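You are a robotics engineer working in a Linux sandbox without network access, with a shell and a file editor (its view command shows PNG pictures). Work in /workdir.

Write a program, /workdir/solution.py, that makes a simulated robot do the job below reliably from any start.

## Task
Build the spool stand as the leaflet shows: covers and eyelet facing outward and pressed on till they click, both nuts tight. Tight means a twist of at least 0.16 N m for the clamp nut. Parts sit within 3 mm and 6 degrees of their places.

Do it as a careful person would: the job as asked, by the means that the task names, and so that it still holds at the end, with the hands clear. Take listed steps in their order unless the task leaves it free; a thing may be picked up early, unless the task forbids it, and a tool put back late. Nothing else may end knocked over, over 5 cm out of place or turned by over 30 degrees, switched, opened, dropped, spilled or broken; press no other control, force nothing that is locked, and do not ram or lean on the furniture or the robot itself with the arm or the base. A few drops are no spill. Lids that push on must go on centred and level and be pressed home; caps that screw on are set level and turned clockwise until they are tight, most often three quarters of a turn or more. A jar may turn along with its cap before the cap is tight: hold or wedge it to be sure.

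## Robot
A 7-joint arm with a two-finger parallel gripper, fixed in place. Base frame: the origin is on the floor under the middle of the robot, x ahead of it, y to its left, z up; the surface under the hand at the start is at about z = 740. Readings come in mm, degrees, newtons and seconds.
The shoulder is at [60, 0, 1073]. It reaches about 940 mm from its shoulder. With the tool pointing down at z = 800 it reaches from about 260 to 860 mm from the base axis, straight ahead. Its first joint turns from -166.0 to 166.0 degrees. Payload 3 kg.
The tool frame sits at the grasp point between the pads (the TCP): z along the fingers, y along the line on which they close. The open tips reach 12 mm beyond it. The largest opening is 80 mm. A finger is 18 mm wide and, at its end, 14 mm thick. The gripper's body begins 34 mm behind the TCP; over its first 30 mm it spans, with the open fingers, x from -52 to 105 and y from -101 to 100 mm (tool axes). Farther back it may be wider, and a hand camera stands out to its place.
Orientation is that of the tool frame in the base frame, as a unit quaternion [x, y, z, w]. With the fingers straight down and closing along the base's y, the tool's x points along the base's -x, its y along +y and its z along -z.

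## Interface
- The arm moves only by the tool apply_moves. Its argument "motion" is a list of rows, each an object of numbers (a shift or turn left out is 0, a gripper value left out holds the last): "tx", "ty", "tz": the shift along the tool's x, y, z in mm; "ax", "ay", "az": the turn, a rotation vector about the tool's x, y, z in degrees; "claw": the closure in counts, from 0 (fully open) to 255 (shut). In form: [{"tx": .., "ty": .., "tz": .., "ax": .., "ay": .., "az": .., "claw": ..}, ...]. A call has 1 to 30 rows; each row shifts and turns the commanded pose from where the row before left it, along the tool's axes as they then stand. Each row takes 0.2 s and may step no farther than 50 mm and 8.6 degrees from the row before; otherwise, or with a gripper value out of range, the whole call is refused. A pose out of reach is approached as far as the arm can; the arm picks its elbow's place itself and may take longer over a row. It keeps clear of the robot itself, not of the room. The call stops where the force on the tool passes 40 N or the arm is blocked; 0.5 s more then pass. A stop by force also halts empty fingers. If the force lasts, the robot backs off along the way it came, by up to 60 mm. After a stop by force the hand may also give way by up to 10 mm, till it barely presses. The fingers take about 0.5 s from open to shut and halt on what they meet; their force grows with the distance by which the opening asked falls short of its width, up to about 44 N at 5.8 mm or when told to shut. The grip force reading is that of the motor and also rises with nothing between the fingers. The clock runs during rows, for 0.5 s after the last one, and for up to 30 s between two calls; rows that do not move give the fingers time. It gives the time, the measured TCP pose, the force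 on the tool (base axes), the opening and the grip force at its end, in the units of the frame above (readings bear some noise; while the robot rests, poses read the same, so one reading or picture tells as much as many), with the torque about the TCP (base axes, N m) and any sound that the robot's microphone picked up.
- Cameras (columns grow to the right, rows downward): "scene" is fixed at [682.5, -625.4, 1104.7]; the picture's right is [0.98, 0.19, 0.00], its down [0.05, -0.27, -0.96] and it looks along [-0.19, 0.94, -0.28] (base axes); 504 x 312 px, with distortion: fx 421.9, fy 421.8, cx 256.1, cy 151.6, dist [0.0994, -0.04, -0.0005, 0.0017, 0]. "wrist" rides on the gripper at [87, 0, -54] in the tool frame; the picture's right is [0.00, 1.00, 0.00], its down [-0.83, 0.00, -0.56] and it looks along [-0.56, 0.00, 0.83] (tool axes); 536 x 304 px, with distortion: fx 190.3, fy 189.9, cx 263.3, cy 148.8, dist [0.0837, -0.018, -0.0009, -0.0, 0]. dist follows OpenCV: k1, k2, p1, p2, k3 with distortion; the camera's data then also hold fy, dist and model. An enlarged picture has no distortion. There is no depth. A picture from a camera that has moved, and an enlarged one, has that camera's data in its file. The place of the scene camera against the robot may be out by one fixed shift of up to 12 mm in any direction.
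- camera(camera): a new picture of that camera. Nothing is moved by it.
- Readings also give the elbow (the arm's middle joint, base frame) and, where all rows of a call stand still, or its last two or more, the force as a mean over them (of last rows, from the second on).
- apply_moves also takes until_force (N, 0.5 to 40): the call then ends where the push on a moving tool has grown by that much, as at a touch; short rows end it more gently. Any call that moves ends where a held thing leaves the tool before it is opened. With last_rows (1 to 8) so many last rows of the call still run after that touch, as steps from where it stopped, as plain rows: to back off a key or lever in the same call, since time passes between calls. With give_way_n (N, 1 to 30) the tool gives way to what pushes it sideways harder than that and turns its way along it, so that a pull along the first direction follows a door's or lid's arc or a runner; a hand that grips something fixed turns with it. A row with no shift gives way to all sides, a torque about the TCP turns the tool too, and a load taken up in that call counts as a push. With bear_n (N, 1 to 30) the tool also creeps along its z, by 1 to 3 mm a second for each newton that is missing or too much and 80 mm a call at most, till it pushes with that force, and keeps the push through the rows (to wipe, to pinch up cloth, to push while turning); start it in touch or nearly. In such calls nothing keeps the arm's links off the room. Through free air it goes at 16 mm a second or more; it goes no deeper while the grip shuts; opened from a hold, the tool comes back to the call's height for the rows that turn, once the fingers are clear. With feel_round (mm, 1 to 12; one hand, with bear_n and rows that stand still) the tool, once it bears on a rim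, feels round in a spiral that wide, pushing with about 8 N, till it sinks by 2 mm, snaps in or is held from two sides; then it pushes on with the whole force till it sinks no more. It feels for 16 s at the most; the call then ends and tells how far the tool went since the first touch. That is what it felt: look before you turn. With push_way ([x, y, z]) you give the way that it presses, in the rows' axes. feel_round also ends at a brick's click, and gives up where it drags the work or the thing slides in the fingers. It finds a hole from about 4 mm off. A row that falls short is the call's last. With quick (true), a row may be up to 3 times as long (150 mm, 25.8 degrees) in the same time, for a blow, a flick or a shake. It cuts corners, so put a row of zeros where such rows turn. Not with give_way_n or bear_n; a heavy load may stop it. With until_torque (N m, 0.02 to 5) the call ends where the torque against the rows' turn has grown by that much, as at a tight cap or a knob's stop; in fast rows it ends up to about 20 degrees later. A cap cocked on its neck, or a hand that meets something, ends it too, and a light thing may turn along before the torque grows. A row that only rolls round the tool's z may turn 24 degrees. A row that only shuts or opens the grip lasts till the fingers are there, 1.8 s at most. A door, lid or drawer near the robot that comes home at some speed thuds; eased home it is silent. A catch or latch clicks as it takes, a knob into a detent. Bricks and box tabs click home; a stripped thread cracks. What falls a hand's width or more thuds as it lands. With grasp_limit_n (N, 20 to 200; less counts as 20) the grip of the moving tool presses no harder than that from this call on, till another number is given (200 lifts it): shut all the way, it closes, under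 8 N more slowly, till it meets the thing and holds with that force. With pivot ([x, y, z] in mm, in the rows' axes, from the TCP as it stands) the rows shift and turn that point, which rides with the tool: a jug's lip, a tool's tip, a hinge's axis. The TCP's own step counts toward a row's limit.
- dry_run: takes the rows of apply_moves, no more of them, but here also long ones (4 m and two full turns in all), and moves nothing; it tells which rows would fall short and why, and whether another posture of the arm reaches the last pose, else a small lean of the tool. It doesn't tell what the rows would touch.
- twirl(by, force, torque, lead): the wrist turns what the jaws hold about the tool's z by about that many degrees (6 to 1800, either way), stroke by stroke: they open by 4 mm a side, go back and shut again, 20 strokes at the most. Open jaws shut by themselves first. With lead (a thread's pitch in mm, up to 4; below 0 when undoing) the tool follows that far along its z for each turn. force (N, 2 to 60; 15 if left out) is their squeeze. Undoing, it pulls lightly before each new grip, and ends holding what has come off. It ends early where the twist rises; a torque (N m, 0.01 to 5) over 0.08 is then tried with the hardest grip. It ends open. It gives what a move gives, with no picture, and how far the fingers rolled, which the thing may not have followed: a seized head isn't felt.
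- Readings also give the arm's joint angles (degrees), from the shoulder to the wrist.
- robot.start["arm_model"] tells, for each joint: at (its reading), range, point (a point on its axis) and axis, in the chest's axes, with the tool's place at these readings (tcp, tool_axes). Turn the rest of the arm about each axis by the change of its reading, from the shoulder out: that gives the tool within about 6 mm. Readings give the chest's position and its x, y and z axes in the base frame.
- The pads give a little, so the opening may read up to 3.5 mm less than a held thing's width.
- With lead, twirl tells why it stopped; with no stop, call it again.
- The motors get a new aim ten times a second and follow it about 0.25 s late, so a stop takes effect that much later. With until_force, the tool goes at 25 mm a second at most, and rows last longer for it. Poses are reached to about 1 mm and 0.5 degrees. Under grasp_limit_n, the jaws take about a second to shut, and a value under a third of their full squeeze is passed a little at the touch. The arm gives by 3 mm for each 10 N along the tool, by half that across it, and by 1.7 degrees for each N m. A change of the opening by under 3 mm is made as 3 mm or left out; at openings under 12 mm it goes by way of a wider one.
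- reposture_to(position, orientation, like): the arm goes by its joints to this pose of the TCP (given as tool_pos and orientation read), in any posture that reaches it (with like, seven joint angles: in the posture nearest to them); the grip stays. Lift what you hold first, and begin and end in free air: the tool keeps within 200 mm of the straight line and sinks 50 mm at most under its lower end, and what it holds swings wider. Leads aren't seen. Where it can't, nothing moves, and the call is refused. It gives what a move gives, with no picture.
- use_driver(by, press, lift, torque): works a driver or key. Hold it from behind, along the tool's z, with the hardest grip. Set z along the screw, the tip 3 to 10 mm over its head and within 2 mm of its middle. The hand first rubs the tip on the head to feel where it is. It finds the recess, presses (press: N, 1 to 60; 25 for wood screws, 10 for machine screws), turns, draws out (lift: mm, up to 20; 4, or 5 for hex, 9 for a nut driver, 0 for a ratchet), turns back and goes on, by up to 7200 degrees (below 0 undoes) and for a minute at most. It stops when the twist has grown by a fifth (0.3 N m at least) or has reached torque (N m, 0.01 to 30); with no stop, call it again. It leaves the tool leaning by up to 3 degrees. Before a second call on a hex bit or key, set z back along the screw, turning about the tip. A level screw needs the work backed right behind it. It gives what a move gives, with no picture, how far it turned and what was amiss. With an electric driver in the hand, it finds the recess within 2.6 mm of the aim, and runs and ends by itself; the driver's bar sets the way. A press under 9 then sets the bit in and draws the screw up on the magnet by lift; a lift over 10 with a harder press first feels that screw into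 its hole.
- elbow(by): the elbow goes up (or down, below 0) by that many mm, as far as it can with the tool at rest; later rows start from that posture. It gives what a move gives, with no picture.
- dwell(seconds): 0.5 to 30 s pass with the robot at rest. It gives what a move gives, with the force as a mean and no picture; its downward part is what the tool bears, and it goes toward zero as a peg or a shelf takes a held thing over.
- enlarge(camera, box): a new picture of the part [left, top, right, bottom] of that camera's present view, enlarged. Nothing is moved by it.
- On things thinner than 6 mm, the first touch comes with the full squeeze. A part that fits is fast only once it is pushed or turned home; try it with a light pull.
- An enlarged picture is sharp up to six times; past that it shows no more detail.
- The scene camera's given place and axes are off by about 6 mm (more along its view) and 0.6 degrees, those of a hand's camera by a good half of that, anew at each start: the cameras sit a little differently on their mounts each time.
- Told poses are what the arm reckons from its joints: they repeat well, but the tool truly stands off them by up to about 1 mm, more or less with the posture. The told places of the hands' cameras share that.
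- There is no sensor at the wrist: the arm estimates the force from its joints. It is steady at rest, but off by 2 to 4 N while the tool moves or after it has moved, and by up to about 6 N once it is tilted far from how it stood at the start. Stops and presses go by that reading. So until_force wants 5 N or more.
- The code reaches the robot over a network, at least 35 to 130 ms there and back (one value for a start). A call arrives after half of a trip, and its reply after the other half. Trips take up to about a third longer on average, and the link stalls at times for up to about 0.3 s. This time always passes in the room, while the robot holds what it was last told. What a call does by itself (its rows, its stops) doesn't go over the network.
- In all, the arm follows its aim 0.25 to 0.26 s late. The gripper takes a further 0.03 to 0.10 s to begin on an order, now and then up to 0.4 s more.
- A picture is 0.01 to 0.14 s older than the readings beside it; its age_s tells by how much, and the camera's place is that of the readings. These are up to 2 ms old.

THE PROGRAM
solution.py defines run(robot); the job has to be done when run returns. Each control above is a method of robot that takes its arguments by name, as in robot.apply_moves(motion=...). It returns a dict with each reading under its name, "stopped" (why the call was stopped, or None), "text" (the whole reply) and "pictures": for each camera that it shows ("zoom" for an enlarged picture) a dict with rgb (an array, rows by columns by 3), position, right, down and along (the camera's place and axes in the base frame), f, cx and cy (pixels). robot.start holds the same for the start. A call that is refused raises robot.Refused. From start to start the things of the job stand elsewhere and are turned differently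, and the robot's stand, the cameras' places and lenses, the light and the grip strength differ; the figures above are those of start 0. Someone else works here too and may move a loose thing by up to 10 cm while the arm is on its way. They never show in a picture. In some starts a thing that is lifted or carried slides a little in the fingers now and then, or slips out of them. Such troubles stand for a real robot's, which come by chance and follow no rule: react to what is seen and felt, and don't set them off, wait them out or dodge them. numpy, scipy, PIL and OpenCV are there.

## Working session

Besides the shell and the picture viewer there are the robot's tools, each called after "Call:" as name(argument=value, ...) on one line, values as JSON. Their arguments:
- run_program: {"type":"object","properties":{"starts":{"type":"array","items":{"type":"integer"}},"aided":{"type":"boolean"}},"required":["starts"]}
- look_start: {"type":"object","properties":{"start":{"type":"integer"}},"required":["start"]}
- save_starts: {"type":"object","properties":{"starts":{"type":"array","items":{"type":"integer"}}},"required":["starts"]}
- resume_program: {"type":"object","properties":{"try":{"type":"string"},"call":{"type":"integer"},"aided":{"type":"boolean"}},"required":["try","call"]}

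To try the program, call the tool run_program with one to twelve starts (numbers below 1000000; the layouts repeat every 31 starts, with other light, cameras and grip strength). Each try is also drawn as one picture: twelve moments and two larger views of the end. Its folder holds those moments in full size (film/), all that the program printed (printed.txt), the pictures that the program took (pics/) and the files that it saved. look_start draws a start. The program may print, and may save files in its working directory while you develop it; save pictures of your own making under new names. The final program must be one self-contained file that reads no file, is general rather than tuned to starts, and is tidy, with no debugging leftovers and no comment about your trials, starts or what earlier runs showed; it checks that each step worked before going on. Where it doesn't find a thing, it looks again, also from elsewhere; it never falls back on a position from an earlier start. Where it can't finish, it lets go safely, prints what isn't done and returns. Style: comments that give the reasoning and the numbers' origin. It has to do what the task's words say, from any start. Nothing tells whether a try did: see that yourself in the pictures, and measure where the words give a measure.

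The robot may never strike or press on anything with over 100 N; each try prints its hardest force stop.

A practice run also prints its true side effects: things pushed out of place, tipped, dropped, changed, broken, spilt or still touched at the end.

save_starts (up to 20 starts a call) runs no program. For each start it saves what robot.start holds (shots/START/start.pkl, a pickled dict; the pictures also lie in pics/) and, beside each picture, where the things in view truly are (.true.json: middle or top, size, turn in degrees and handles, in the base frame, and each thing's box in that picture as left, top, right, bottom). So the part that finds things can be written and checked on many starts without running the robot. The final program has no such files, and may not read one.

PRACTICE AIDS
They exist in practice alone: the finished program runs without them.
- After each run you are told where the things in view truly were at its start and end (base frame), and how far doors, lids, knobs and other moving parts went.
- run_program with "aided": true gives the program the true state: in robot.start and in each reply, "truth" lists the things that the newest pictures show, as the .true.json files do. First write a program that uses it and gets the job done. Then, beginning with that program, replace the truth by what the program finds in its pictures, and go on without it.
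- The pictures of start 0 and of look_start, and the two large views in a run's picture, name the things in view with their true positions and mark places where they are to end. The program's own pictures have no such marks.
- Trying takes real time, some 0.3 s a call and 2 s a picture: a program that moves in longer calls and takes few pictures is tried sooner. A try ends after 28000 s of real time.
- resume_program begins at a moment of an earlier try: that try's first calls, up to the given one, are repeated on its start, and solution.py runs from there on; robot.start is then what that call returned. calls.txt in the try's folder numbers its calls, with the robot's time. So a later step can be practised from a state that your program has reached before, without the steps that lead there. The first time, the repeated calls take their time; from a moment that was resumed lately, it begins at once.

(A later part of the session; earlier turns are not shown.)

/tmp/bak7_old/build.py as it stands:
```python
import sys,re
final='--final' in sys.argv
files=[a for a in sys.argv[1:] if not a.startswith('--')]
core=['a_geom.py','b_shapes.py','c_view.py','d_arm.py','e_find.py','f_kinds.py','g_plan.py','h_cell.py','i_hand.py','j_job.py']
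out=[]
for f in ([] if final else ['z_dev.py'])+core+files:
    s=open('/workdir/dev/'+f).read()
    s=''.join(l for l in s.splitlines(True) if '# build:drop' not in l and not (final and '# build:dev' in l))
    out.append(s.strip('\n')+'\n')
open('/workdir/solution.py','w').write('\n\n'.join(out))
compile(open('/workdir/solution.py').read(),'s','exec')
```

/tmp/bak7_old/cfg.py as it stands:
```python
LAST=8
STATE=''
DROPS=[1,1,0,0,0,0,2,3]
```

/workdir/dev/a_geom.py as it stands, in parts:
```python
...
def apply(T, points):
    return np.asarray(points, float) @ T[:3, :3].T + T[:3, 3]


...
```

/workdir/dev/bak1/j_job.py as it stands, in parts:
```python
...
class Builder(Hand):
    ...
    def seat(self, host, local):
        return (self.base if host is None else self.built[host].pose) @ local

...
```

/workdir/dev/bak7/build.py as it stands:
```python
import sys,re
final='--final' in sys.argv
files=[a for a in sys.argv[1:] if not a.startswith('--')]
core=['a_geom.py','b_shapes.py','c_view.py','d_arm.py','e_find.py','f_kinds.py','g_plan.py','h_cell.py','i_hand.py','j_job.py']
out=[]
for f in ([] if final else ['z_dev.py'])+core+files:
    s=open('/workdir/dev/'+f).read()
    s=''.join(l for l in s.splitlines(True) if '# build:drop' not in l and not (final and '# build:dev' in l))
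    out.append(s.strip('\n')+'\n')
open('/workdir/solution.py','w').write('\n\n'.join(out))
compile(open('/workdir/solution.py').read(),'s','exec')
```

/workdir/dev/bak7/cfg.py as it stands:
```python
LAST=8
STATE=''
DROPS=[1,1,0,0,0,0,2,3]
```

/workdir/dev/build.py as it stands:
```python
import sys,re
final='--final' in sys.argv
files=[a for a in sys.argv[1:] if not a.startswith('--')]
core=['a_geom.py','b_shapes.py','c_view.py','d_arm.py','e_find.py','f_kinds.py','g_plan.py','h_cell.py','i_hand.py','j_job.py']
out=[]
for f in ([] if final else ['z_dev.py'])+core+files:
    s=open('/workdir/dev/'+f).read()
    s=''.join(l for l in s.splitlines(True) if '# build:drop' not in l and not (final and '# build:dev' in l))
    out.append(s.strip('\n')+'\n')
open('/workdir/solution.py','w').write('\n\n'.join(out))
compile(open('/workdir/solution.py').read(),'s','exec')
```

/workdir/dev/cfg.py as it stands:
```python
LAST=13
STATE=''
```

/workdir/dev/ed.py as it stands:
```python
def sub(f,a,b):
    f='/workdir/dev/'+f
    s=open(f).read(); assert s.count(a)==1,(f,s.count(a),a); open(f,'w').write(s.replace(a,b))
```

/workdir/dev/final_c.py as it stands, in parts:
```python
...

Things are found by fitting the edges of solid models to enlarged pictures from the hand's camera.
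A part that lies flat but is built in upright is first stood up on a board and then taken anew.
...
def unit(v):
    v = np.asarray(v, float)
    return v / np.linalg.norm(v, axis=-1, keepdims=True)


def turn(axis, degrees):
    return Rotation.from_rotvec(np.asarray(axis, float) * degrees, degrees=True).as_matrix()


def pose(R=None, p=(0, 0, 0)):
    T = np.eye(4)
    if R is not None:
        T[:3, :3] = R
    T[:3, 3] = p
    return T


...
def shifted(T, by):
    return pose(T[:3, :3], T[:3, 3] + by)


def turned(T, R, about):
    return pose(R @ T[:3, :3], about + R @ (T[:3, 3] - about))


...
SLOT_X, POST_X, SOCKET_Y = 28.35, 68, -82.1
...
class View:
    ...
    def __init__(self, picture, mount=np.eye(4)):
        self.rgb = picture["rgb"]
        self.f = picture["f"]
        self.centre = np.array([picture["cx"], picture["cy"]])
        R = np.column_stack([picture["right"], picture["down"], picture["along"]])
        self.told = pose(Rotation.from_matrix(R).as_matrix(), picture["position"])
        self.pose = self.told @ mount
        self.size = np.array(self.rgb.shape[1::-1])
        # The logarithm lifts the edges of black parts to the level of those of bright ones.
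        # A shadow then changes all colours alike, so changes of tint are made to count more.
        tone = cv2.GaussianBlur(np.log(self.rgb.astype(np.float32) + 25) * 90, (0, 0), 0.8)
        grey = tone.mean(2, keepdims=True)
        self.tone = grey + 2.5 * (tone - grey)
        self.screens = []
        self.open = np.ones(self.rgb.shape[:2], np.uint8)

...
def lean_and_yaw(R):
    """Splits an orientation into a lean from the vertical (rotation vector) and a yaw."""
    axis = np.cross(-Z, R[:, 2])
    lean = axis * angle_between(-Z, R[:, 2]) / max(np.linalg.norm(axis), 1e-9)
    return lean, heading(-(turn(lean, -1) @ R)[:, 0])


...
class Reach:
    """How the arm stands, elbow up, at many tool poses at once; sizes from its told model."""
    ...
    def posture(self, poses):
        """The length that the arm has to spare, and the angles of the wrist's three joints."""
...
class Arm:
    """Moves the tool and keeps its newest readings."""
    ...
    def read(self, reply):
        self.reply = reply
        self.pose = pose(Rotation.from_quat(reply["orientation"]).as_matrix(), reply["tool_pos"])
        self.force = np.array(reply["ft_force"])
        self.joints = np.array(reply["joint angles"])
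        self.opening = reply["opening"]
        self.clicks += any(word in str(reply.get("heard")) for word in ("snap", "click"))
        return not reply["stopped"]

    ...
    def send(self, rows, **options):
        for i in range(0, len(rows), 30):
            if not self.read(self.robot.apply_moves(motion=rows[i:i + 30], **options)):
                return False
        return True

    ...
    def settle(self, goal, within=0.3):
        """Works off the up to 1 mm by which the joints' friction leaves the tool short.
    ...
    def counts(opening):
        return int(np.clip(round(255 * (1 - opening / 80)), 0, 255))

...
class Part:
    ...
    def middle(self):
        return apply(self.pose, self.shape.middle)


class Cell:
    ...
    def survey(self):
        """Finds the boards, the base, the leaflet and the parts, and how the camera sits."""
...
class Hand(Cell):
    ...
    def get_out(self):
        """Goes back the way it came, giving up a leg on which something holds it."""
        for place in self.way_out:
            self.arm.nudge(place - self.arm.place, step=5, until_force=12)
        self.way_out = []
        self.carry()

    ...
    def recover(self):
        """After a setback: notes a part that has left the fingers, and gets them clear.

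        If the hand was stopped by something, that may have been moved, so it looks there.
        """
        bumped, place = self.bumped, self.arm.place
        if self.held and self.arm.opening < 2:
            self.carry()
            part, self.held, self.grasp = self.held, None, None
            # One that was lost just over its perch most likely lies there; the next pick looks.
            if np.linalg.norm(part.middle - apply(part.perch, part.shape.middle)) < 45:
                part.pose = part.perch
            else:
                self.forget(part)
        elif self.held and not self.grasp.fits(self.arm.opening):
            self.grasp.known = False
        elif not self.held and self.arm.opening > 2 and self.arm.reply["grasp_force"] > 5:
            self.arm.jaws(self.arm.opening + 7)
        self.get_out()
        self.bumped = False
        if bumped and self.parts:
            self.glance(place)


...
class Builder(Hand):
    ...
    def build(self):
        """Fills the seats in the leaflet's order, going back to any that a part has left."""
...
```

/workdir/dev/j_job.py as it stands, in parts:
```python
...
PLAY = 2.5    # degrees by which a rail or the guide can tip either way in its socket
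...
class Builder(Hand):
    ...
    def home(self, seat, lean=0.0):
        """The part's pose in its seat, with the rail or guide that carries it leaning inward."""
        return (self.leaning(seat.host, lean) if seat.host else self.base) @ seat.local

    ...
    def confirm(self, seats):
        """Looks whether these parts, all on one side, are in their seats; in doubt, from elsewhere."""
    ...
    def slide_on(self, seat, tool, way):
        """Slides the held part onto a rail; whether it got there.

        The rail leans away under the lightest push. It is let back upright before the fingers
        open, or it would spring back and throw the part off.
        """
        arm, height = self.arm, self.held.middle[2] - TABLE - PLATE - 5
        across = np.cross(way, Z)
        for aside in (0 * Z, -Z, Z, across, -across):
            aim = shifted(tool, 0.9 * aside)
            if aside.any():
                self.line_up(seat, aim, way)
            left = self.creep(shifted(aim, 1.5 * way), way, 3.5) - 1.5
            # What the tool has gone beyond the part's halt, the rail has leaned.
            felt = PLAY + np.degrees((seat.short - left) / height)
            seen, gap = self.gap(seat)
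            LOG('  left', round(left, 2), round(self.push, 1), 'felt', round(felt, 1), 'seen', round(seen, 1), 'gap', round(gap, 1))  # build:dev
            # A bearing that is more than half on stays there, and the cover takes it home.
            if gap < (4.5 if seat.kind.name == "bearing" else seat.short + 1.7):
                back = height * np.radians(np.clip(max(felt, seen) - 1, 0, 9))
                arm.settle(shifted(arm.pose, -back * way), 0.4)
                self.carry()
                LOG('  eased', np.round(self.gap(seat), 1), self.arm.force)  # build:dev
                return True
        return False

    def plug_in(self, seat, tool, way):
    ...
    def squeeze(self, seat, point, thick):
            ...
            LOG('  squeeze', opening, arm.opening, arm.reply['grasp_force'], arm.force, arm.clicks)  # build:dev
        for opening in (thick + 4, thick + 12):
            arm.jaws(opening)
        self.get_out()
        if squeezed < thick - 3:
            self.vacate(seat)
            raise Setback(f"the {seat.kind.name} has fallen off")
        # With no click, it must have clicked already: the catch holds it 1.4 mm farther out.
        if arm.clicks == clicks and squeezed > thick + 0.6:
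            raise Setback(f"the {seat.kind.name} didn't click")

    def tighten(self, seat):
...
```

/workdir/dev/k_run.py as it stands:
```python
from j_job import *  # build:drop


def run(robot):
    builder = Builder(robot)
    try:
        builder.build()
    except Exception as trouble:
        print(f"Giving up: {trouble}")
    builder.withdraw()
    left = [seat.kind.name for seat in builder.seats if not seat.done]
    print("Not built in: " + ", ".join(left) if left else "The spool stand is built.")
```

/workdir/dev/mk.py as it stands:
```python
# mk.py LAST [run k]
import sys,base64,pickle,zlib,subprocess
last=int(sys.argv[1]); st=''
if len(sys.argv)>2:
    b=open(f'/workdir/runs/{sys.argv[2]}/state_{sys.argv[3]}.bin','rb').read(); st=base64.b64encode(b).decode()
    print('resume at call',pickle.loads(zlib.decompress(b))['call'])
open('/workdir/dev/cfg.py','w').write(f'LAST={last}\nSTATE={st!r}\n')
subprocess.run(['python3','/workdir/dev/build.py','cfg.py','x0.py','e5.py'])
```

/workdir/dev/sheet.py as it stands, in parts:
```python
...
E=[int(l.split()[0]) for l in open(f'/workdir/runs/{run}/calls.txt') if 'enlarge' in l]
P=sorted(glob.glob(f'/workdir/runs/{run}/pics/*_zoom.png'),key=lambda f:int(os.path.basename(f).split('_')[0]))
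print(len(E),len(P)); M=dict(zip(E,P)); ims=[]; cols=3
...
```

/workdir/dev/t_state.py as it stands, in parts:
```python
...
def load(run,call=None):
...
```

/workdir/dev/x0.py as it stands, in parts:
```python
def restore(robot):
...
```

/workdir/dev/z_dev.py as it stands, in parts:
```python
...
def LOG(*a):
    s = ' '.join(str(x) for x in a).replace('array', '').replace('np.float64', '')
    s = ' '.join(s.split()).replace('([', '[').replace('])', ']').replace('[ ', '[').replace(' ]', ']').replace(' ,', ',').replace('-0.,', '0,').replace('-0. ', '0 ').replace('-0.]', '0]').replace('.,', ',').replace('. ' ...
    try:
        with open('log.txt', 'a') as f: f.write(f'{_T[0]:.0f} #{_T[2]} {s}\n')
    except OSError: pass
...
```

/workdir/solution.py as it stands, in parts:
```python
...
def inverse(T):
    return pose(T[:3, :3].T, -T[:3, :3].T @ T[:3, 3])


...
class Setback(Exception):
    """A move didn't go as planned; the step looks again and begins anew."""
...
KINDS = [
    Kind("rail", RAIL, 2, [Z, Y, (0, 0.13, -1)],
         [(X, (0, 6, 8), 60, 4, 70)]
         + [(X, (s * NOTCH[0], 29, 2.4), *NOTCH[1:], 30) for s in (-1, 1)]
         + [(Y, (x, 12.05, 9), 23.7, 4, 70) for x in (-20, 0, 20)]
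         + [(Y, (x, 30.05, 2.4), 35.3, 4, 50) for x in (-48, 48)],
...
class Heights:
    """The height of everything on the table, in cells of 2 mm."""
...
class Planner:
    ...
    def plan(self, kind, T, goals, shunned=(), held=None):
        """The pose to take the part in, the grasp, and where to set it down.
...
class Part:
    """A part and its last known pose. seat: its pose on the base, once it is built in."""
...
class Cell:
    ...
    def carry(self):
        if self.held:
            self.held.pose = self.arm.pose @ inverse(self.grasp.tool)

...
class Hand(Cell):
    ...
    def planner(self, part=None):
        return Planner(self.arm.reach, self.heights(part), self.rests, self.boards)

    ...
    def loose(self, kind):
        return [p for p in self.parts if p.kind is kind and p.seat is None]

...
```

Call:
save_starts(starts=[323,327])

```text
shots/323: start.pkl, pics/000_scene.true.json, pics/000_wrist.true.json
shots/327: start.pkl, pics/000_scene.true.json, pics/000_wrist.true.json
```

```bash
cd /workdir/dev; cat > t50.py <<'E'
# rebuild a resumable state from a recorded run's survey pictures
import sys,glob,json,os,pickle,zlib,numpy as np,cv2
src=open('/workdir/dev/final_c.py').read(); G={}; exec(compile(src,'f','exec'),G); globals().update(G)
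n=sys.argv[1]; run_=f'/workdir/runs/052_start{n}'
start=pickle.load(open(f'/workdir/shots/{n}/start.pkl','rb'))
P=sorted(glob.glob(run_+'/pics/*_zoom.png'),key=lambda f:int(os.path.basename(f).split('_')[0]))
class Fake:
    class Refused(Exception): pass
    def __init__(s):
        s.start=start; s.T=pose(Rotation.from_quat(start['orientation']).as_matrix(),start['tool_pos']); s.k=0; s.open=80; s.reach=Reach(start); s.j=list(start['joint angles'])
    def rep(s):
        j=list(s.j); j[6]=float(s.reach.posture(s.T[None])[3][0]+s.reach.roll_middle)
        return {'t':0,'stopped':None,'tool_pos':s.T[:3,3].tolist(),'orientation':Rotation.from_matrix(s.T[:3,:3]).as_quat().tolist(),'ft_force':[0,0,0],'joint angles':j,'opening':s.open,'grasp_force':0}
    def apply_moves(s,motion,**k):
        for r in motion:
            s.T=s.T@pose(Rotation.from_rotvec([r.get(a,0) for a in('ax','ay','az')],degrees=True).as_matrix(),[r.get(a,0) for a in('tx','ty','tz')])
        return s.rep()
    def enlarge(s,camera,box):
        f=P[s.k]; s.k+=1; d=json.load(open(f[:-3]+'json')); d['rgb']=cv2.imread(f)[...,::-1].copy()
        eye=(s.T@c.camera)[:3,3]; print(os.path.basename(f),np.round(eye-d['position'],1),flush=True)
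        return {'pictures':{'zoom':d}}
c=Builder(Fake()); c.survey()
print([(p.kind.name,p.middle.round()) for p in c.parts],c.base.round(2))
st={k:v for k,v in start.items() if k not in('pictures','truth')}; st['pictures']={'wrist':{**start['pictures']['wrist'],'rgb':start['pictures']['wrist']['rgb']*0}}
S=dict(start=st,mount=c.mount,grey=c.grey,boards=c.boards,base=c.base,leaflet=c.leaflet,parts=[(p.kind.name,p.pose,p.seat) for p in c.parts],seats=[],last_seen={},fixed=c.fixed.z.astype(np.float16),rests=c.rests.z.astype(np.float16),camera=c.camera,lens=c.lens,frame=c.frame,call=0)
open(run_+'/state_survey.bin','wb').write(zlib.compress(pickle.dumps(S)))
E
for n in 323 327; do nohup python3 t50.py $n > /tmp/t50_$n.log 2>&1 & done; sleep 5; cat /tmp/t50_32*.log; nproc
```

```text
002_zoom.png [0.1 0.5 0.6]
005_zoom.png [ 0.3 -1.3  0.9]
007_zoom.png [-0.2 -0.1 -0.5]
002_zoom.png [-0.3  0.2 -0.1]
004_zoom.png [ 1.5 -0.1  0.4]
007_zoom.png [-0.   2.9  0. ]
2
```

Call:
resume_program(try="052_start327", call=626, aided=true)

```text
start 327: the program ran to its end; ended at 992 s after 7 calls; force stops 0; side effects: none; picture: runs/054_start327/film.png
truly, at the start (base frame, mm): spool stand base middle [547.0, 373.0, 767.0], turned -35.0 degrees; roller rail middle [421.0, 664.0, 757.0], turned 146.0 degrees; roller bearing middle [383.0, 465.0, 755.0], turned -45.0 degrees; roller bearing middle [344.0, 504.0, 755.0], turned -45.0 degrees; roller rail middle [835.0, 263.0, 757.0], turned -144.0 degrees; roller bearing middle [638.0, 231.0, 755.0], turned -47.0 degrees; roller bearing middle [676.0, 191.0, 755.0], turned -47.0 degrees; clamp bar middle [654.0, 123.0, 758.0], turned -47.0 degrees; filament guide middle [306.0, 473.0, 753.0], turned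 41.0 degrees; rail cover middle [369.0, 579.0, 760.0], turned -45.0 degrees; clamp nut middle [434.0, 512.0, 754.0], turned -3.0 degrees; rail cover middle [751.0, 213.0, 760.0], turned -47.0 degrees; clamp nut middle [560.0, 190.0, 754.0], turned -146.0 degrees; guide eyelet middle [501.0, 527.0, 756.0], turned 16.0 degrees
truly, at the end (base frame, mm): spool stand base middle [547.0, 373.0, 767.0], turned -35.0 degrees; roller rail middle [521.0, 392.0, 772.0], turned -125.0 degrees; roller bearing middle [497.0, 358.0, 781.0], turned 53.0 degrees; roller bearing middle [545.0, 426.0, 781.0], turned -129.0 degrees; roller rail middle [572.0, 355.0, 772.0], turned 55.0 degrees; roller bearing middle [598.0, 389.0, 781.0], turned -121.0 degrees; roller bearing middle [550.0, 320.0, 781.0], turned 51.0 degrees; clamp bar middle [655.0, 124.0, 758.0], turned -47.0 degrees; filament guide middle [306.0, 473.0, 753.0], turned 41.0 degrees; rail cover middle [369.0, 579.0, 760.0], turned -45.0 degrees; clamp nut middle [434.0, 512.0, 754.0], turned -3.0 degrees; rail cover middle [584.0, 347.0, 766.0], turned 55.0 degrees; clamp nut middle [561.0, 191.0, 754.0], turned -146.0 degrees; guide eyelet middle [501.0, 527.0, 756.0], turned 16.0 degrees; stand clamp board middle [738.0, 200.0, 748.0], turned -47.0 degrees; spool stand leaflet middle [731.0, 612.0, 873.0], turned -39.0 degrees
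[[  0.818  -0.575   0.012 597.4  ]
 [ -0.573  -0.817  -0.062 378.4  ]
 [  0.045   0.044  -0.998 792.3  ]
 [  0.      0.      0.      1.   ]]
held [597.4 378.4 792.3] 47.3 [-0.4 -0.7 -2.3] [ 0.27  0.03 -0.08] 31.6
    {'name': 'roller rail', 'centre': [571.0, 356.0, 773.0], 'yaw': 55.0, 'tilt': 87, 'foot_top_z': [748.0, 797.0]}
    {'name': 'rail cover', 'centre': [580.0, 350.0, 780.0], 'yaw': 55.0, 'tilt': 85, 'foot_top_z': [761.0, 798.0]}
open [597.3 378.5 792.2] 51.3 [-0.5 -0.8 -1.9] [ 0.27  0.02 -0.1 ] 0.0
    {'name': 'roller rail', 'centre': [572.0, 355.0, 772.0], 'yaw': 55.0, 'tilt': 92, 'foot_top_z': [748.0, 796.0]}
    {'name': 'rail cover', 'centre': [584.0, 347.0, 766.0], 'yaw': 55.0, 'tilt': 90, 'foot_top_z': [748.0, 784.0]}
back [596.7 378.6 802.4] 51.3 [ 0.1 -0.9 -1.6] [-0.04  0.07 -0.2 ] 0.1
    {'name': 'roller rail', 'centre': [572.0, 355.0, 772.0], 'yaw': 55.0, 'tilt': 92, 'foot_top_z': [748.0, 796.0]}
back [596.8 379.1 812. ] 51.3 [-0.6 -0.5 -2.3] [ 0.02 -0.17 -0.24] 0.0
```

```bash
tail -5 /tmp/t50_327.log; tail -5 /tmp/t50_323.log
```

```text
061_zoom.png [ 0.1  1.4 -1.1]
[('rail', array([421., 666., 757.])), ('bearing', array([384., 466., 755.])), ('bearing', array([345., 505., 754.])), ('cover', array([370., 579., 760.])), ('nut', array([435., 512., 754.])), ('guide', array([307., 473., 753.])), ('eyelet', array([502., 528., 756.])), ('rail', array([836., 263., 757.])), ('bearing', array([676., 192., 755.])), ('bearing', array([639., 232., 755.])), ('cover', array([752., 214., 760.])), ('bar', array([655., 123., 758.])), ('nut', array([561., 191., 754.]))] [[ 8.2000e-01  5.8000e-01  0.0000e+00  5.4735e+02]
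 [-5.8000e-01  8.2000e-01  0.0000e+00  3.7354e+02]
 [ 0.0000e+00  0.0000e+00  1.0000e+00  7.4000e+02]
 [ 0.0000e+00  0.0000e+00  0.0000e+00  1.0000e+00]]
068_zoom.png [ 0.8 -0.8 -0.3]
[('rail', array([474., 638., 757.])), ('bearing', array([429., 437., 755.])), ('bearing', array([390., 476., 755.])), ('cover', array([415., 551., 760.])), ('guide', array([346., 435., 753.])), ('eyelet', array([585., 542., 756.])), ('rail', array([861., 230., 757.])), ('bearing', array([655., 172., 755.])), ('bearing', array([691., 131., 755.])), ('cover', array([767., 150., 760.])), ('bar', array([667.,  63., 758.])), ('nut', array([776.,  10., 754.])), ('nut', array([255., 472., 755.]))] [[ 6.9000e-01  7.2000e-01  0.0000e+00  5.9554e+02]
 [-7.2000e-01  6.9000e-01  0.0000e+00  3.9106e+02]
 [ 0.0000e+00  0.0000e+00  1.0000e+00  7.4000e+02]
 [ 0.0000e+00  0.0000e+00  0.0000e+00  1.0000e+00]]
```

```bash
cd /workdir/dev; cat > x7.py <<'E'
def run(robot):
    arm=Arm.__new__(Arm); arm.robot=robot; arm.clicks=0; arm.read(robot.start)
    out=unit(np.array([0.819,-0.574,0])); pivot=np.array([547,373,753.])+SLOT_X*out
    def tr(tag):
        r=robot.enlarge(camera='wrist',box=[130,50,400,204])
        print(tag,arm.place,arm.opening,arm.force,arm.reply['grasp_force'],[(t['name'][-5:],t['centre'],t['tilt'],round((t['centre']-pivot)@out,1)) for t in r.get('truth',[]) if ('cover' in t['name'] or 'roller rail' in t['name']) and np.linalg.norm(np.array(t['centre'])-arm.place)<48])
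    goal=arm.pose
    if 'r' in V: goal=turned(goal,turn(np.cross(Z,out),2.5),pivot)
    if 'R' in V: goal=turned(goal,turn(np.cross(Z,out),4.5),pivot)
    if 'i' in V: goal=shifted(goal,-0.8*out)
    if 'l' in V: goal=shifted(goal,-Z)
    if goal is not arm.pose: arm.settle(goal,0.4); tr('moved')
    if 's' in V:
        arm.send([{"claw": 255}] + [{"tz": 0}] * 4, grasp_limit_n=20)
    arm.send([{"claw": arm.counts(51)}] + [{"tz": 0}] * 5, grasp_limit_n=200); tr('open '+V)
E
cat > v.sh <<'E'
cd /workdir/dev; echo "V='$1'" > cfg.py; python3 build.py cfg.py x7.py; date
E
sh v.sh s
```

```text
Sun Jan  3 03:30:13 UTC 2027
```

Call:
resume_program(try="052_start327", call=626, aided=true)

```text
start 327: the program ran to its end; ended at 992 s after 3 calls; force stops 0; side effects: none; picture: runs/055_start327/film.png
truly, at the start (base frame, mm): spool stand base middle [547.0, 373.0, 767.0], turned -35.0 degrees; roller rail middle [421.0, 664.0, 757.0], turned 146.0 degrees; roller bearing middle [383.0, 465.0, 755.0], turned -45.0 degrees; roller bearing middle [344.0, 504.0, 755.0], turned -45.0 degrees; roller rail middle [835.0, 263.0, 757.0], turned -144.0 degrees; roller bearing middle [638.0, 231.0, 755.0], turned -47.0 degrees; roller bearing middle [676.0, 191.0, 755.0], turned -47.0 degrees; clamp bar middle [654.0, 123.0, 758.0], turned -47.0 degrees; filament guide middle [306.0, 473.0, 753.0], turned 41.0 degrees; rail cover middle [369.0, 579.0, 760.0], turned -45.0 degrees; clamp nut middle [434.0, 512.0, 754.0], turned -3.0 degrees; rail cover middle [751.0, 213.0, 760.0], turned -47.0 degrees; clamp nut middle [560.0, 190.0, 754.0], turned -146.0 degrees; guide eyelet middle [501.0, 527.0, 756.0], turned 16.0 degrees
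truly, at the end (base frame, mm): spool stand base middle [547.0, 373.0, 767.0], turned -35.0 degrees; roller rail middle [521.0, 392.0, 772.0], turned -125.0 degrees; roller bearing middle [497.0, 358.0, 781.0], turned 53.0 degrees; roller bearing middle [545.0, 426.0, 781.0], turned -129.0 degrees; roller rail middle [572.0, 355.0, 772.0], turned 55.0 degrees; roller bearing middle [598.0, 389.0, 781.0], turned -121.0 degrees; roller bearing middle [549.0, 321.0, 781.0], turned 50.0 degrees; clamp bar middle [655.0, 124.0, 758.0], turned -47.0 degrees; filament guide middle [306.0, 473.0, 753.0], turned 41.0 degrees; rail cover middle [369.0, 579.0, 760.0], turned -45.0 degrees; clamp nut middle [434.0, 512.0, 754.0], turned -3.0 degrees; rail cover middle [583.0, 348.0, 777.0], turned 54.0 degrees; clamp nut middle [561.0, 191.0, 754.0], turned -146.0 degrees; guide eyelet middle [501.0, 527.0, 756.0], turned 16.0 degrees; stand clamp board middle [738.0, 200.0, 748.0], turned -47.0 degrees; spool stand leaflet middle [731.0, 612.0, 873.0], turned -39.0 degrees
open s [597.3 378.5 792.2] 51.5 [-0.3 -0.6 -1.7] 0.0 [(' rail', [572.0, 355.0, 772.0], 92, np.float64(2.5)), ('cover', [583.0, 348.0, 777.0], 95, np.float64(15.5))]
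```

```bash
sh /workdir/dev/v.sh ri
```

```text
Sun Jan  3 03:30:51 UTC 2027
```

Call:
resume_program(try="052_start327", call=626, aided=true)

```text
start 327: the program ran to its end; ended at 995 s after 9 calls; force stops 0; side effects: none; picture: runs/056_start327/film.png
truly, at the start (base frame, mm): spool stand base middle [547.0, 373.0, 767.0], turned -35.0 degrees; roller rail middle [421.0, 664.0, 757.0], turned 146.0 degrees; roller bearing middle [383.0, 465.0, 755.0], turned -45.0 degrees; roller bearing middle [344.0, 504.0, 755.0], turned -45.0 degrees; roller rail middle [835.0, 263.0, 757.0], turned -144.0 degrees; roller bearing middle [638.0, 231.0, 755.0], turned -47.0 degrees; roller bearing middle [676.0, 191.0, 755.0], turned -47.0 degrees; clamp bar middle [654.0, 123.0, 758.0], turned -47.0 degrees; filament guide middle [306.0, 473.0, 753.0], turned 41.0 degrees; rail cover middle [369.0, 579.0, 760.0], turned -45.0 degrees; clamp nut middle [434.0, 512.0, 754.0], turned -3.0 degrees; rail cover middle [751.0, 213.0, 760.0], turned -47.0 degrees; clamp nut middle [560.0, 190.0, 754.0], turned -146.0 degrees; guide eyelet middle [501.0, 527.0, 756.0], turned 16.0 degrees
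truly, at the end (base frame, mm): spool stand base middle [547.0, 373.0, 767.0], turned -35.0 degrees; roller rail middle [521.0, 392.0, 772.0], turned -125.0 degrees; roller bearing middle [497.0, 358.0, 781.0], turned 53.0 degrees; roller bearing middle [545.0, 426.0, 781.0], turned -129.0 degrees; roller rail middle [572.0, 355.0, 772.0], turned 54.0 degrees; roller bearing middle [597.0, 389.0, 781.0], turned -121.0 degrees; roller bearing middle [549.0, 320.0, 781.0], turned 50.0 degrees; clamp bar middle [655.0, 124.0, 758.0], turned -47.0 degrees; filament guide middle [306.0, 473.0, 753.0], turned 41.0 degrees; rail cover middle [369.0, 579.0, 760.0], turned -45.0 degrees; clamp nut middle [434.0, 512.0, 754.0], turned -3.0 degrees; rail cover middle [581.0, 348.0, 778.0], turned 55.0 degrees; clamp nut middle [561.0, 191.0, 754.0], turned -146.0 degrees; guide eyelet middle [501.0, 527.0, 756.0], turned 16.0 degrees; stand clamp board middle [738.0, 200.0, 748.0], turned -47.0 degrees; spool stand leaflet middle [731.0, 612.0, 873.0], turned -39.0 degrees
moved [597.6 377.5 791.8] 47.3 [-0.5 -0.5 -1.7] 31.6 [(' rail', [572.0, 356.0, 772.0], 89, np.float64(1.9)), ('cover', [580.0, 349.0, 779.0], 88, np.float64(12.4))]
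open ri [597.7 377.5 791.9] 51.3 [-0.6 -0.7 -1.4] 0.1 [(' rail', [572.0, 355.0, 772.0], 92, np.float64(2.5)), ('cover', [581.0, 348.0, 778.0], 93, np.float64(13.8))]
```

```bash
sh /workdir/dev/v.sh l
```

```text
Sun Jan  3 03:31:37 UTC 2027
```

Call:
resume_program(try="052_start327", call=626, aided=true)

```text
start 327: the program ran to its end; ended at 991 s after 4 calls; force stops 0; side effects: none; picture: runs/057_start327/film.png
truly, at the start (base frame, mm): spool stand base middle [547.0, 373.0, 767.0], turned -35.0 degrees; roller rail middle [421.0, 664.0, 757.0], turned 146.0 degrees; roller bearing middle [383.0, 465.0, 755.0], turned -45.0 degrees; roller bearing middle [344.0, 504.0, 755.0], turned -45.0 degrees; roller rail middle [835.0, 263.0, 757.0], turned -144.0 degrees; roller bearing middle [638.0, 231.0, 755.0], turned -47.0 degrees; roller bearing middle [676.0, 191.0, 755.0], turned -47.0 degrees; clamp bar middle [654.0, 123.0, 758.0], turned -47.0 degrees; filament guide middle [306.0, 473.0, 753.0], turned 41.0 degrees; rail cover middle [369.0, 579.0, 760.0], turned -45.0 degrees; clamp nut middle [434.0, 512.0, 754.0], turned -3.0 degrees; rail cover middle [751.0, 213.0, 760.0], turned -47.0 degrees; clamp nut middle [560.0, 190.0, 754.0], turned -146.0 degrees; guide eyelet middle [501.0, 527.0, 756.0], turned 16.0 degrees
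truly, at the end (base frame, mm): spool stand base middle [547.0, 373.0, 767.0], turned -35.0 degrees; roller rail middle [521.0, 392.0, 772.0], turned -125.0 degrees; roller bearing middle [497.0, 358.0, 781.0], turned 53.0 degrees; roller bearing middle [545.0, 426.0, 781.0], turned -129.0 degrees; roller rail middle [572.0, 355.0, 772.0], turned 55.0 degrees; roller bearing middle [598.0, 389.0, 781.0], turned -121.0 degrees; roller bearing middle [550.0, 320.0, 781.0], turned 50.0 degrees; clamp bar middle [655.0, 124.0, 758.0], turned -47.0 degrees; filament guide middle [306.0, 473.0, 753.0], turned 41.0 degrees; rail cover middle [369.0, 579.0, 760.0], turned -45.0 degrees; clamp nut middle [434.0, 512.0, 754.0], turned -3.0 degrees; rail cover middle [581.0, 349.0, 778.0], turned 55.0 degrees; clamp nut middle [561.0, 191.0, 754.0], turned -146.0 degrees; guide eyelet middle [501.0, 527.0, 756.0], turned 16.0 degrees; stand clamp board middle [738.0, 200.0, 748.0], turned -47.0 degrees; spool stand leaflet middle [731.0, 612.0, 873.0], turned -39.0 degrees
moved [597.4 378.5 791.4] 47.3 [ 0.  -1.2 -1.4] 31.6 [(' rail', [571.0, 356.0, 772.0], 88, np.float64(1.1)), ('cover', [580.0, 350.0, 779.0], 85, np.float64(11.9))]
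open l [597.3 378.5 791.3] 51.3 [-0.5 -0.9 -1. ] 0.1 [(' rail', [572.0, 355.0, 772.0], 92, np.float64(2.5)), ('cover', [581.0, 349.0, 778.0], 93, np.float64(13.3))]
```

```bash
sh /workdir/dev/v.sh Ril
```

```text
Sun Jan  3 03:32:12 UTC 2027
```

Call:
resume_program(try="052_start327", call=626, aided=true)

```text
start 327: the program ran to its end; ended at 994 s after 8 calls; force stops 0; side effects: none; picture: runs/058_start327/film.png
truly, at the start (base frame, mm): spool stand base middle [547.0, 373.0, 767.0], turned -35.0 degrees; roller rail middle [421.0, 664.0, 757.0], turned 146.0 degrees; roller bearing middle [383.0, 465.0, 755.0], turned -45.0 degrees; roller bearing middle [344.0, 504.0, 755.0], turned -45.0 degrees; roller rail middle [835.0, 263.0, 757.0], turned -144.0 degrees; roller bearing middle [638.0, 231.0, 755.0], turned -47.0 degrees; roller bearing middle [676.0, 191.0, 755.0], turned -47.0 degrees; clamp bar middle [654.0, 123.0, 758.0], turned -47.0 degrees; filament guide middle [306.0, 473.0, 753.0], turned 41.0 degrees; rail cover middle [369.0, 579.0, 760.0], turned -45.0 degrees; clamp nut middle [434.0, 512.0, 754.0], turned -3.0 degrees; rail cover middle [751.0, 213.0, 760.0], turned -47.0 degrees; clamp nut middle [560.0, 190.0, 754.0], turned -146.0 degrees; guide eyelet middle [501.0, 527.0, 756.0], turned 16.0 degrees
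truly, at the end (base frame, mm): spool stand base middle [547.0, 373.0, 767.0], turned -35.0 degrees; roller rail middle [521.0, 392.0, 772.0], turned -125.0 degrees; roller bearing middle [497.0, 358.0, 781.0], turned 53.0 degrees; roller bearing middle [545.0, 426.0, 781.0], turned -129.0 degrees; roller rail middle [572.0, 355.0, 772.0], turned 54.0 degrees; roller bearing middle [598.0, 388.0, 781.0], turned -121.0 degrees; roller bearing middle [548.0, 320.0, 781.0], turned 50.0 degrees; clamp bar middle [655.0, 124.0, 758.0], turned -47.0 degrees; filament guide middle [306.0, 473.0, 753.0], turned 41.0 degrees; rail cover middle [369.0, 579.0, 760.0], turned -45.0 degrees; clamp nut middle [434.0, 512.0, 754.0], turned -3.0 degrees; rail cover middle [582.0, 348.0, 778.0], turned 55.0 degrees; clamp nut middle [561.0, 191.0, 754.0], turned -146.0 degrees; guide eyelet middle [501.0, 527.0, 756.0], turned 16.0 degrees; stand clamp board middle [738.0, 200.0, 748.0], turned -47.0 degrees; spool stand leaflet middle [731.0, 612.0, 873.0], turned -39.0 degrees
moved [599.  377.  790.6] 47.3 [-0.3 -0.4 -1.6] 32.0 [(' rail', [572.0, 355.0, 772.0], 91, np.float64(2.5)), ('cover', [581.0, 349.0, 778.0], 90, np.float64(13.3))]
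open Ril [599.2 377.1 790.3] 51.3 [-0.8 -0.8 -1.2] 0.1 [(' rail', [572.0, 355.0, 772.0], 92, np.float64(2.5)), ('cover', [582.0, 348.0, 778.0], 94, np.float64(14.7))]
```

```bash
cd /workdir/dev; PYTHONPATH=. python3 - <<'E'
from ed import sub
sub('j_job.py', """                arm.settle(shifted(arm.pose, -back * way), 0.4)
                self.carry()
""", """                goal = shifted(arm.pose, -back * way)
                if seat.kind.name == "cover":
                    # By its two pins it holds the rail at its own lean, and may have lifted it.
                    goal = shifted(turned(goal, turn(across, PLAY), self.held.middle), -Z)
                arm.settle(goal, 0.4)
                self.carry()
""")
sub('j_job.py', """        if arm.clicks == clicks and squeezed > thick + 0.6:
            raise Setback(f"the {seat.kind.name} didn't click")
""", """        if arm.clicks > clicks or squeezed < thick + 0.6:
            return
        if seat.kind.name == "cover" and squeezed > thick + 2.3:
            # Off its pins it drops onto the plate, and the jaws have set it against the socket's wall.
            part, seat.part = seat.part, None
            part.pose, part.seat = self.home(seat.host) @ pose(p=18.5 * Z), None
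            raise Setback("the cover has dropped off its pins")
        self.confirm([seat])
        raise Setback(f"the {seat.kind.name} didn't click")
""")
E
cat > t51.py <<'E'
import sys,pickle,zlib,subprocess,time,numpy as np
subprocess.run('python3 build.py --final k_run.py',shell=True)
G={}; exec(compile(open('/workdir/solution.py').read(),'f','exec'),G); globals().update(G)
KIND={k.name:k for k in KINDS}
def state(n,side):
    S=pickle.loads(zlib.decompress(open(f'/workdir/runs/052_start{n}/state_survey.bin','rb').read()))
    class R: start=S['start']; Refused=KeyError
    c=Builder(R)
    for k in 'mount grey boards base leaflet camera lens frame'.split(): setattr(c,k,S[k])
    c.fixed=Heights(S['fixed'].astype(np.float32)); c.rests=Heights(S['rests'].astype(np.float32))
    c.parts=[Part(KIND[k],T) for k,T,_ in S['parts'] if k not in('rail','bearing')]
    for s in c.seats[:6]:
        s.part=Part(s.kind,c.home(s)); s.part.seat=inverse(c.base)@s.part.pose; s.done=True; c.parts.append(s.part)
    return S,c
for n in (327,323):
  for side in (6,7):
    S,c=state(n,side); seat=c.seats[side]
    part=max(c.loose(seat.kind),key=lambda p:p.middle[0]); part.pose=c.home(seat.host)@pose(p=18.5*Z)
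    t=time.time()
    try:
        T,g,on=c.planner(part).plan(seat.kind,part.pose,c.home(seat)[None])
        print(n,side,'w',round(g.width,1),'known',g.known,'final',g.final,g.tool.round(2)[:3].tolist(),None if on is None else on[:3,3].round(),round(time.time()-t))
    except Setback as e: print(n,side,e)
    if n==327 and side==6:
        idx={id(p):i for i,p in enumerate(c.parts)}
        S=dict(S,parts=[(p.kind.name,p.pose,p.seat) for p in c.parts],seats=[(idx.get(id(s.part)),s.done) for s in c.seats],call=626)
        open('/workdir/runs/052_start327/state_626.bin','wb').write(zlib.compress(pickle.dumps(S))); print(part.middle)
E
python3 t51.py
```

```text
327 6 w 48.4 known False final False [[0.0, -1.0, -0.0, 32.8], [0.0, 0.0, -1.0, 27.0], [1.0, 0.0, 0.0, 10.5]] [657. 168. 748.] 9
[582.96542649 348.29792274 765.65      ]
327 7 w 48.4 known False final False [[0.0, -1.0, -0.0, 32.8], [0.17, 0.0, -0.98, 29.0], [0.98, 0.0, 0.17, 6.5]] [375. 526. 748.] 2
323 6 w 48.4 known False final False [[0.0, 1.0, -0.0, 32.8], [-0.0, 0.0, -1.0, 27.0], [-1.0, -0.0, 0.0, 8.5]] [466. 462. 748.] 2
323 7 w 48.4 known False final False [[0.0, 1.0, -0.0, -32.8], [-0.0, 0.0, -1.0, 27.0], [-1.0, -0.0, 0.0, 8.5]] [475. 446. 748.] 2
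```

```bash
cd /workdir/dev; cat > x8.py <<'E'
def run(robot):
    import traceback
    robot,c=restore(robot); arm=c.arm; seat=c.seats[6]
    part=min(c.loose(seat.kind),key=lambda p:np.linalg.norm(p.middle-arm.place))
    arm.send([{"claw": arm.counts(51)}] + [{"tz": 0}] * 5, grasp_limit_n=200)
    back=arm.place-20*arm.pose[:3,2]; c.way_out=[back,back+25*Z]; c.get_out()
    seat.part=part; part.pose=c.home(seat); part.seat=inverse(c.base)@part.pose
    try:
        c.build()
    except Enough: pass
    except Exception as e:
        LOG(traceback.format_exc()[-700:]); print('failed',repr(e),[s.done for s in c.seats].index(False))
E
python3 mk.py 7 052_start327 626; python3 build.py cfg.py x0.py x8.py
```

```text
resume at call 626
```

Call:
resume_program(try="052_start327", call=626)

```text
start 327: the program ran to its end; ended at 1305 s after 210 calls; force stops 0; side effects: none; picture: runs/059_start327/film.png
truly, at the start (base frame, mm): spool stand base middle [547.0, 373.0, 767.0], turned -35.0 degrees; roller rail middle [421.0, 664.0, 757.0], turned 146.0 degrees; roller bearing middle [383.0, 465.0, 755.0], turned -45.0 degrees; roller bearing middle [344.0, 504.0, 755.0], turned -45.0 degrees; roller rail middle [835.0, 263.0, 757.0], turned -144.0 degrees; roller bearing middle [638.0, 231.0, 755.0], turned -47.0 degrees; roller bearing middle [676.0, 191.0, 755.0], turned -47.0 degrees; clamp bar middle [654.0, 123.0, 758.0], turned -47.0 degrees; filament guide middle [306.0, 473.0, 753.0], turned 41.0 degrees; rail cover middle [369.0, 579.0, 760.0], turned -45.0 degrees; clamp nut middle [434.0, 512.0, 754.0], turned -3.0 degrees; rail cover middle [751.0, 213.0, 760.0], turned -47.0 degrees; clamp nut middle [560.0, 190.0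, 754.0], turned -146.0 degrees; guide eyelet middle [501.0, 527.0, 756.0], turned 16.0 degrees
truly, at the end (base frame, mm): spool stand base middle [547.0, 373.0, 767.0], turned -35.0 degrees; roller rail middle [521.0, 392.0, 772.0], turned -125.0 degrees; roller bearing middle [496.0, 358.0, 781.0], turned 53.0 degrees; roller bearing middle [545.0, 426.0, 781.0], turned -129.0 degrees; roller rail middle [572.0, 355.0, 772.0], turned 54.0 degrees; roller bearing middle [598.0, 388.0, 781.0], turned -121.0 degrees; roller bearing middle [549.0, 320.0, 781.0], turned 51.0 degrees; clamp bar middle [655.0, 124.0, 758.0], turned -47.0 degrees; filament guide middle [306.0, 473.0, 753.0], turned 41.0 degrees; rail cover middle [261.0, 552.0, 766.0], turned 75.0 degrees; clamp nut middle [434.0, 512.0, 754.0], turned -3.0 degrees; rail cover middle [580.0, 350.0, 778.0], turned 54.0 degrees; clamp nut middle [561.0, 191.0, 754.0], turned -146.0 degrees; guide eyelet middle [501.0, 527.0, 756.0], turned 16.0 degrees; stand clamp board middle [738.0, 200.0, 748.0], turned -47.0 degrees; spool stand leaflet middle [731.0, 612.0, 873.0], turned -39.0 degrees
Setback at 1020 s, with the cover next: the cover has dropped off its pins
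Setback at 1209 s, with the cover next: the cover has slid in the fingers
```

```bash
cd /workdir; cut -c1-200 $(ls -d runs/0* | tail -1)/log.txt
```

```text
994 #630 STEP 6 cover 7
998 #633 base 0.66 [-0.91 -0.47 0.38] [-0.05 -0.01 -0.27] 740.38
998 #633 host 0.55 [0.48 -0.59 0.32] [3.5 -0.1 0]
1003 #636 squeeze 25.5 25.3 0.0 [-0.3 -0.6 0.6] 0
1004 #637 squeeze 22.0 23.1 2.3 [1.6 -1.9 0.2] 0
1010 #638 squeeze 18.5 22.7 13.4 [2.1 -1.7 -0.1] 0
1015 #639 squeeze 0 22.4 32.3 [2.5 -2.1 0.2] 0
1020 #642 SETBACK Setback('the cover has dropped off its pins')
1021 #643 STEP 6 cover 49
1021 #643 cost inf
1021 #643 rescues 46 [(3.2) (3.2) (3.4)]
1021 #643 plan cover w 48.4 tcp [32.8 27 10.5] z [0 -1 0] cam 0.0 to ([657 168 748] [0 1 0])
1035 #646 locate cover 5 0.71 [0.1 -0.2 -0.4] [582 347.5 765.7] [0 1 0]
1042 #653 grip -0.7 32.7 [-0.23 0.27 -0.2] [0.1 0 0.3] [-1.7 -0.8 -0.9] [-6.5 58.9 47.2 96.2 -54.6 50.9 -80.5]
1072 #679 seed cover 0 [582 75] 0.09 ([560.3 87.2 743.8] [0 0 1])
1072 #680 seed cover 2 [643 173] 0.74 ([645.3 175.5 765.6] [0 1 0])
1072 #680 cost 10.2
1072 #680 plan cover w 48.4 tcp [32.8 26.5 11.5] z [0 -0.45 -0.89] cam -0.45 to ([232 580 748] [0 1 0])
1093 #683 locate cover 5 0.8 [-0.2 -0.7 0.5] [370 578.6 760.3] [0 0 1]
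1101 #690 grip -1.1 33.1 [-0.11 0.66 -0.39] [-0.3 -0.1 0.3] [0.3 1.7 -1] [23.9 79.1 60.3 64.6 -50.7 91.6 -146.5]
1107 #694 inspect 0.9 0.9 0.92 0.1 [([-0.3 0.2 -0.1] [0.2 0 -0.2]) ([-0.5 0.2 0] [0.3 -0.1 -0.1])]
1116 #701 put [-0.2 -0.07 0.65] [0 -0.3 -0.2] [56.1 57.4 40.7 102 -87.9 98.2 -24.6]
1121 #704 cost 0.5
1121 #704 plan cover w 48.4 tcp [32.8 27 2.5] z [0 -1 0] cam -0.0 to None
1129 #707 locate cover 5 0.79 [1.5 1.5 0] [230 582.7 765.7] [0 1 0]
1136 #714 grip -0.4 32.3 [0.76 0.38 0.21] [0.2 -0.1 -0.1] [-1 1 -0.7] [43.3 38.5 28.4 118.7 -35 30.9 112.1]
1180 #743 base 0.72 [0.19 0.38 -0.16] [0.1 0.1 0.22] 740.23
1180 #743 host 0.63 [-0.44 0.03 -1.28] [1 0.3 0]
1180 #744 confirm bearing 0.79 [-0.1 0.4 1.4] [2.7 0.2 0]
1180 #745 confirm bearing 0.74 [-0.3 0 0.2] [1 -0.2 0]
1184 #753 seed cover 0 [255 528] 0.34 ([259 545.7 765.7] [0 1 0])
1184 #754 seed cover 2 [261 551] 0.57 ([260.9 552.5 765.7] [0 1 0])
1184 #754 cost 1.2
1184 #754 plan cover w 48.4 tcp [-32.8 27 2.5] z [0 -1 0] cam 0.0 to None
1196 #757 locate cover 5 0.84 [-0.3 0.3 0] [645 175.8 765.7] [0 1 0]
1203 #764 grip -0.7 32.7 [0.2 -0.22 -0.18] [0.1 0.1 -0.1] [-0.5 -0.6 -0.6] [-14.7 45.6 29.8 105.8 -35.3 38.1 -16.7]
1209 #768 inspect 0.9 0.76 0.76 0.1 [([-0.1 0.3 -0.3] [0.2 -0.5 -0.1]) ([-0.2 0.3 -0.3] [0.3 -0.3 -0.1])]
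1209 #768 inspect 0.8 0.76 0.78 0.1 [([-0.1 0.3 -0.3] [0.2 -0.5 -0.1]) ([-0.2 0.4 -0.3] [0.3 -0.2 0])]
1209 #768 SETBACK Setback('the cover has slid in the fingers')
1209 #768 STEP 6 cover 283
1209 #768 cost 3.1
1209 #768 plan cover w 48.4 tcp [33.1 26.8 2.8] z [0 -1 0.01] cam -0.0 to ([657 168 748] [0 1 0])
1222 #770 inspect 0.9 0.81 0.82 0.0 [([0.3 0 -0.1] [0 0 0]) ([0.4 -0.1 -0.1] [0 0 0])]
1229 #776 put [0.18 0.42 1.02] [0 -0.1 -0.2] [-15.1 47 30 103.1 -35.2 40 -17.6]
1234 #779 cost 0.0
1234 #779 plan cover w 48.4 tcp [32.8 27 2.5] z [0 -1 0] cam 0.0 to None
1237 #782 locate cover 5 0.82 [-0.3 -0.1 0] [655 165.2 765.7] [0 1 0]
1244 #789 grip -0.7 33.5 [-0.12 0.26 0.01] [0 0.5 0.1] [-1.5 -0.7 -0.8] [-14.6 46.7 29.4 103.3 -34.5 39.7 -18]
1250 #793 inspect 0.9 0.72 0.76 0.3 [([0.5 0.5 -0.4] [0.1 0.7 -0.2]) ([1.1 0.5 -0.9] [0.2 0.3 0])]
1250 #793 inspect 0.8 0.72 0.83 0.3 [([0.5 0.5 -0.4] [0.1 0.7 -0.2]) ([0.8 0.7 -0.7] [0.2 0 0])]
1250 #794 base 0.58 [0.07 -0.09 0.05] [-0.01 -0.02 -0.01] 740.28
1250 #794 host 0.64 [-0.14 0.22 0.01] [0.9 0.4 -0.1]
1259 #802 before [7.46 0.09 0.11] [-0.01 -0.11 -0.05] [-3.3 54.5 44 98 -52.1 49.3 -79.6]
1270 #811 left 1.92 4.1 felt 1.6 seen 2.9 gap 2.1
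1273 #816 eased [0.2 1.7] [2.5 -3.3 0.2]
1283 #822 base 0.67 [-0.26 -0.55 -0.01] [-0.11 -0.08 -0.17] 740.27
1283 #822 host 0.73 [0.12 -0.26 0.32] [1.8 0.2 -0.2]
1288 #825 squeeze 25.5 25.7 0.0 [-0.7 -0.2 -0.2] 0
1289 #826 squeeze 22.0 21.8 0.0 [-0.8 -0.2 -0.3] 0
1289 #827 squeeze 18.5 19.8 3.0 [-0.6 -0.3 -0.6] 0
1295 #828 ! None {'heard': 'snap'} [-2.1 0.4 0.2]
1295 #828 squeeze 0 18.5 32.7 [-2.1 0.4 0.2] 1
1304 #834 base 0.75 [0.38 0.45 0.23] [0.18 0.19 0.17] 740.5
1304 #834 host 0.84 [-0.33 0.2 0.36] [2.4 0.2 -0.3]
1304 #835 confirm cover 0.85 [-0.1 0.1 0.3] [-0.6 -0.1 0.2]
1305 #836 STEP 7 cover 429
```

```bash
cd /workdir/dev; PYTHONPATH=. python3 - <<'E'
from ed import sub
sub('j_job.py', """                back = height * np.radians(np.clip(max(felt, seen) - 1, 0, 9))
                goal = shifted(arm.pose, -back * way)
                if seat.kind.name == "cover":
                    # By its two pins it holds the rail at its own lean, and may have lifted it.
                    goal = shifted(turned(goal, turn(across, PLAY), self.held.middle), -Z)
                arm.settle(goal, 0.4)
""", """                goal, lean = arm.pose, max(felt, seen) - 1
                if seat.kind.name == "cover":
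                    # By its two pins it holds the rail at its own lean, and may have lifted it.
                    # So both are turned upright together, about the rail's foot, and set down.
                    foot = apply(seat.host.part.pose, 5 * Y)
                    goal = shifted(turned(goal, turn(across, PLAY), foot), -0.5 * Z)
                    lean = max(felt, seen) - PLAY
                arm.settle(shifted(goal, -height * np.radians(np.clip(lean, 0, 9)) * way), 0.4)
""")
E
sed -n '/^def turn(/,/^$/p;/^def turned(/,/^$/p' a_geom.py; python3 mk.py 8 052_start327 626; python3 build.py cfg.py x0.py x8.py
```

```text
def turn(axis, degrees):
    return Rotation.from_rotvec(np.asarray(axis, float) * degrees, degrees=True).as_matrix()

def turned(T, R, about):
    return pose(R @ T[:3, :3], about + R @ (T[:3, 3] - about))

resume at call 626
```

Call:
resume_program(try="052_start327", call=626)

```text
start 327: the program ran to its end; ended at 1402 s after 285 calls; force stops 0; side effects: none; picture: runs/060_start327/film.png
truly, at the start (base frame, mm): spool stand base middle [547.0, 373.0, 767.0], turned -35.0 degrees; roller rail middle [421.0, 664.0, 757.0], turned 146.0 degrees; roller bearing middle [383.0, 465.0, 755.0], turned -45.0 degrees; roller bearing middle [344.0, 504.0, 755.0], turned -45.0 degrees; roller rail middle [835.0, 263.0, 757.0], turned -144.0 degrees; roller bearing middle [638.0, 231.0, 755.0], turned -47.0 degrees; roller bearing middle [676.0, 191.0, 755.0], turned -47.0 degrees; clamp bar middle [654.0, 123.0, 758.0], turned -47.0 degrees; filament guide middle [306.0, 473.0, 753.0], turned 41.0 degrees; rail cover middle [369.0, 579.0, 760.0], turned -45.0 degrees; clamp nut middle [434.0, 512.0, 754.0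], turned -3.0 degrees; rail cover middle [751.0, 213.0, 760.0], turned -47.0 degrees; clamp nut middle [560.0, 190.0, 754.0], turned -146.0 degrees; guide eyelet middle [501.0, 527.0, 756.0], turned 16.0 degrees
truly, at the end (base frame, mm): spool stand base middle [547.0, 374.0, 767.0], turned -35.0 degrees; roller rail middle [521.0, 392.0, 772.0], turned -126.0 degrees; roller bearing middle [496.0, 359.0, 781.0], turned 53.0 degrees; roller bearing middle [545.0, 427.0, 781.0], turned -129.0 degrees; roller rail middle [572.0, 355.0, 772.0], turned 55.0 degrees; clamp bar middle [655.0, 124.0, 758.0], turned -47.0 degrees; filament guide middle [306.0, 473.0, 753.0], turned 41.0 degrees; rail cover middle [514.0, 397.0, 778.0], turned -126.0 degrees; clamp nut middle [434.0, 512.0, 754.0], turned -3.0 degrees; rail cover middle [580.0, 350.0, 778.0], turned 55.0 degrees; clamp nut middle [561.0, 191.0, 754.0], turned -146.0 degrees; guide eyelet middle [501.0, 527.0, 756.0], turned 16.0 degrees; stand rail board middle [355.0, 564.0, 748.0], turned -45.0 degrees; spool stand leaflet middle [731.0, 612.0, 873.0], turned -39.0 degrees; stand clamp board middle [738.0, 200.0, 748.0], turned -47.0 degrees
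Setback at 1020 s, with the cover next: the cover has dropped off its pins
```

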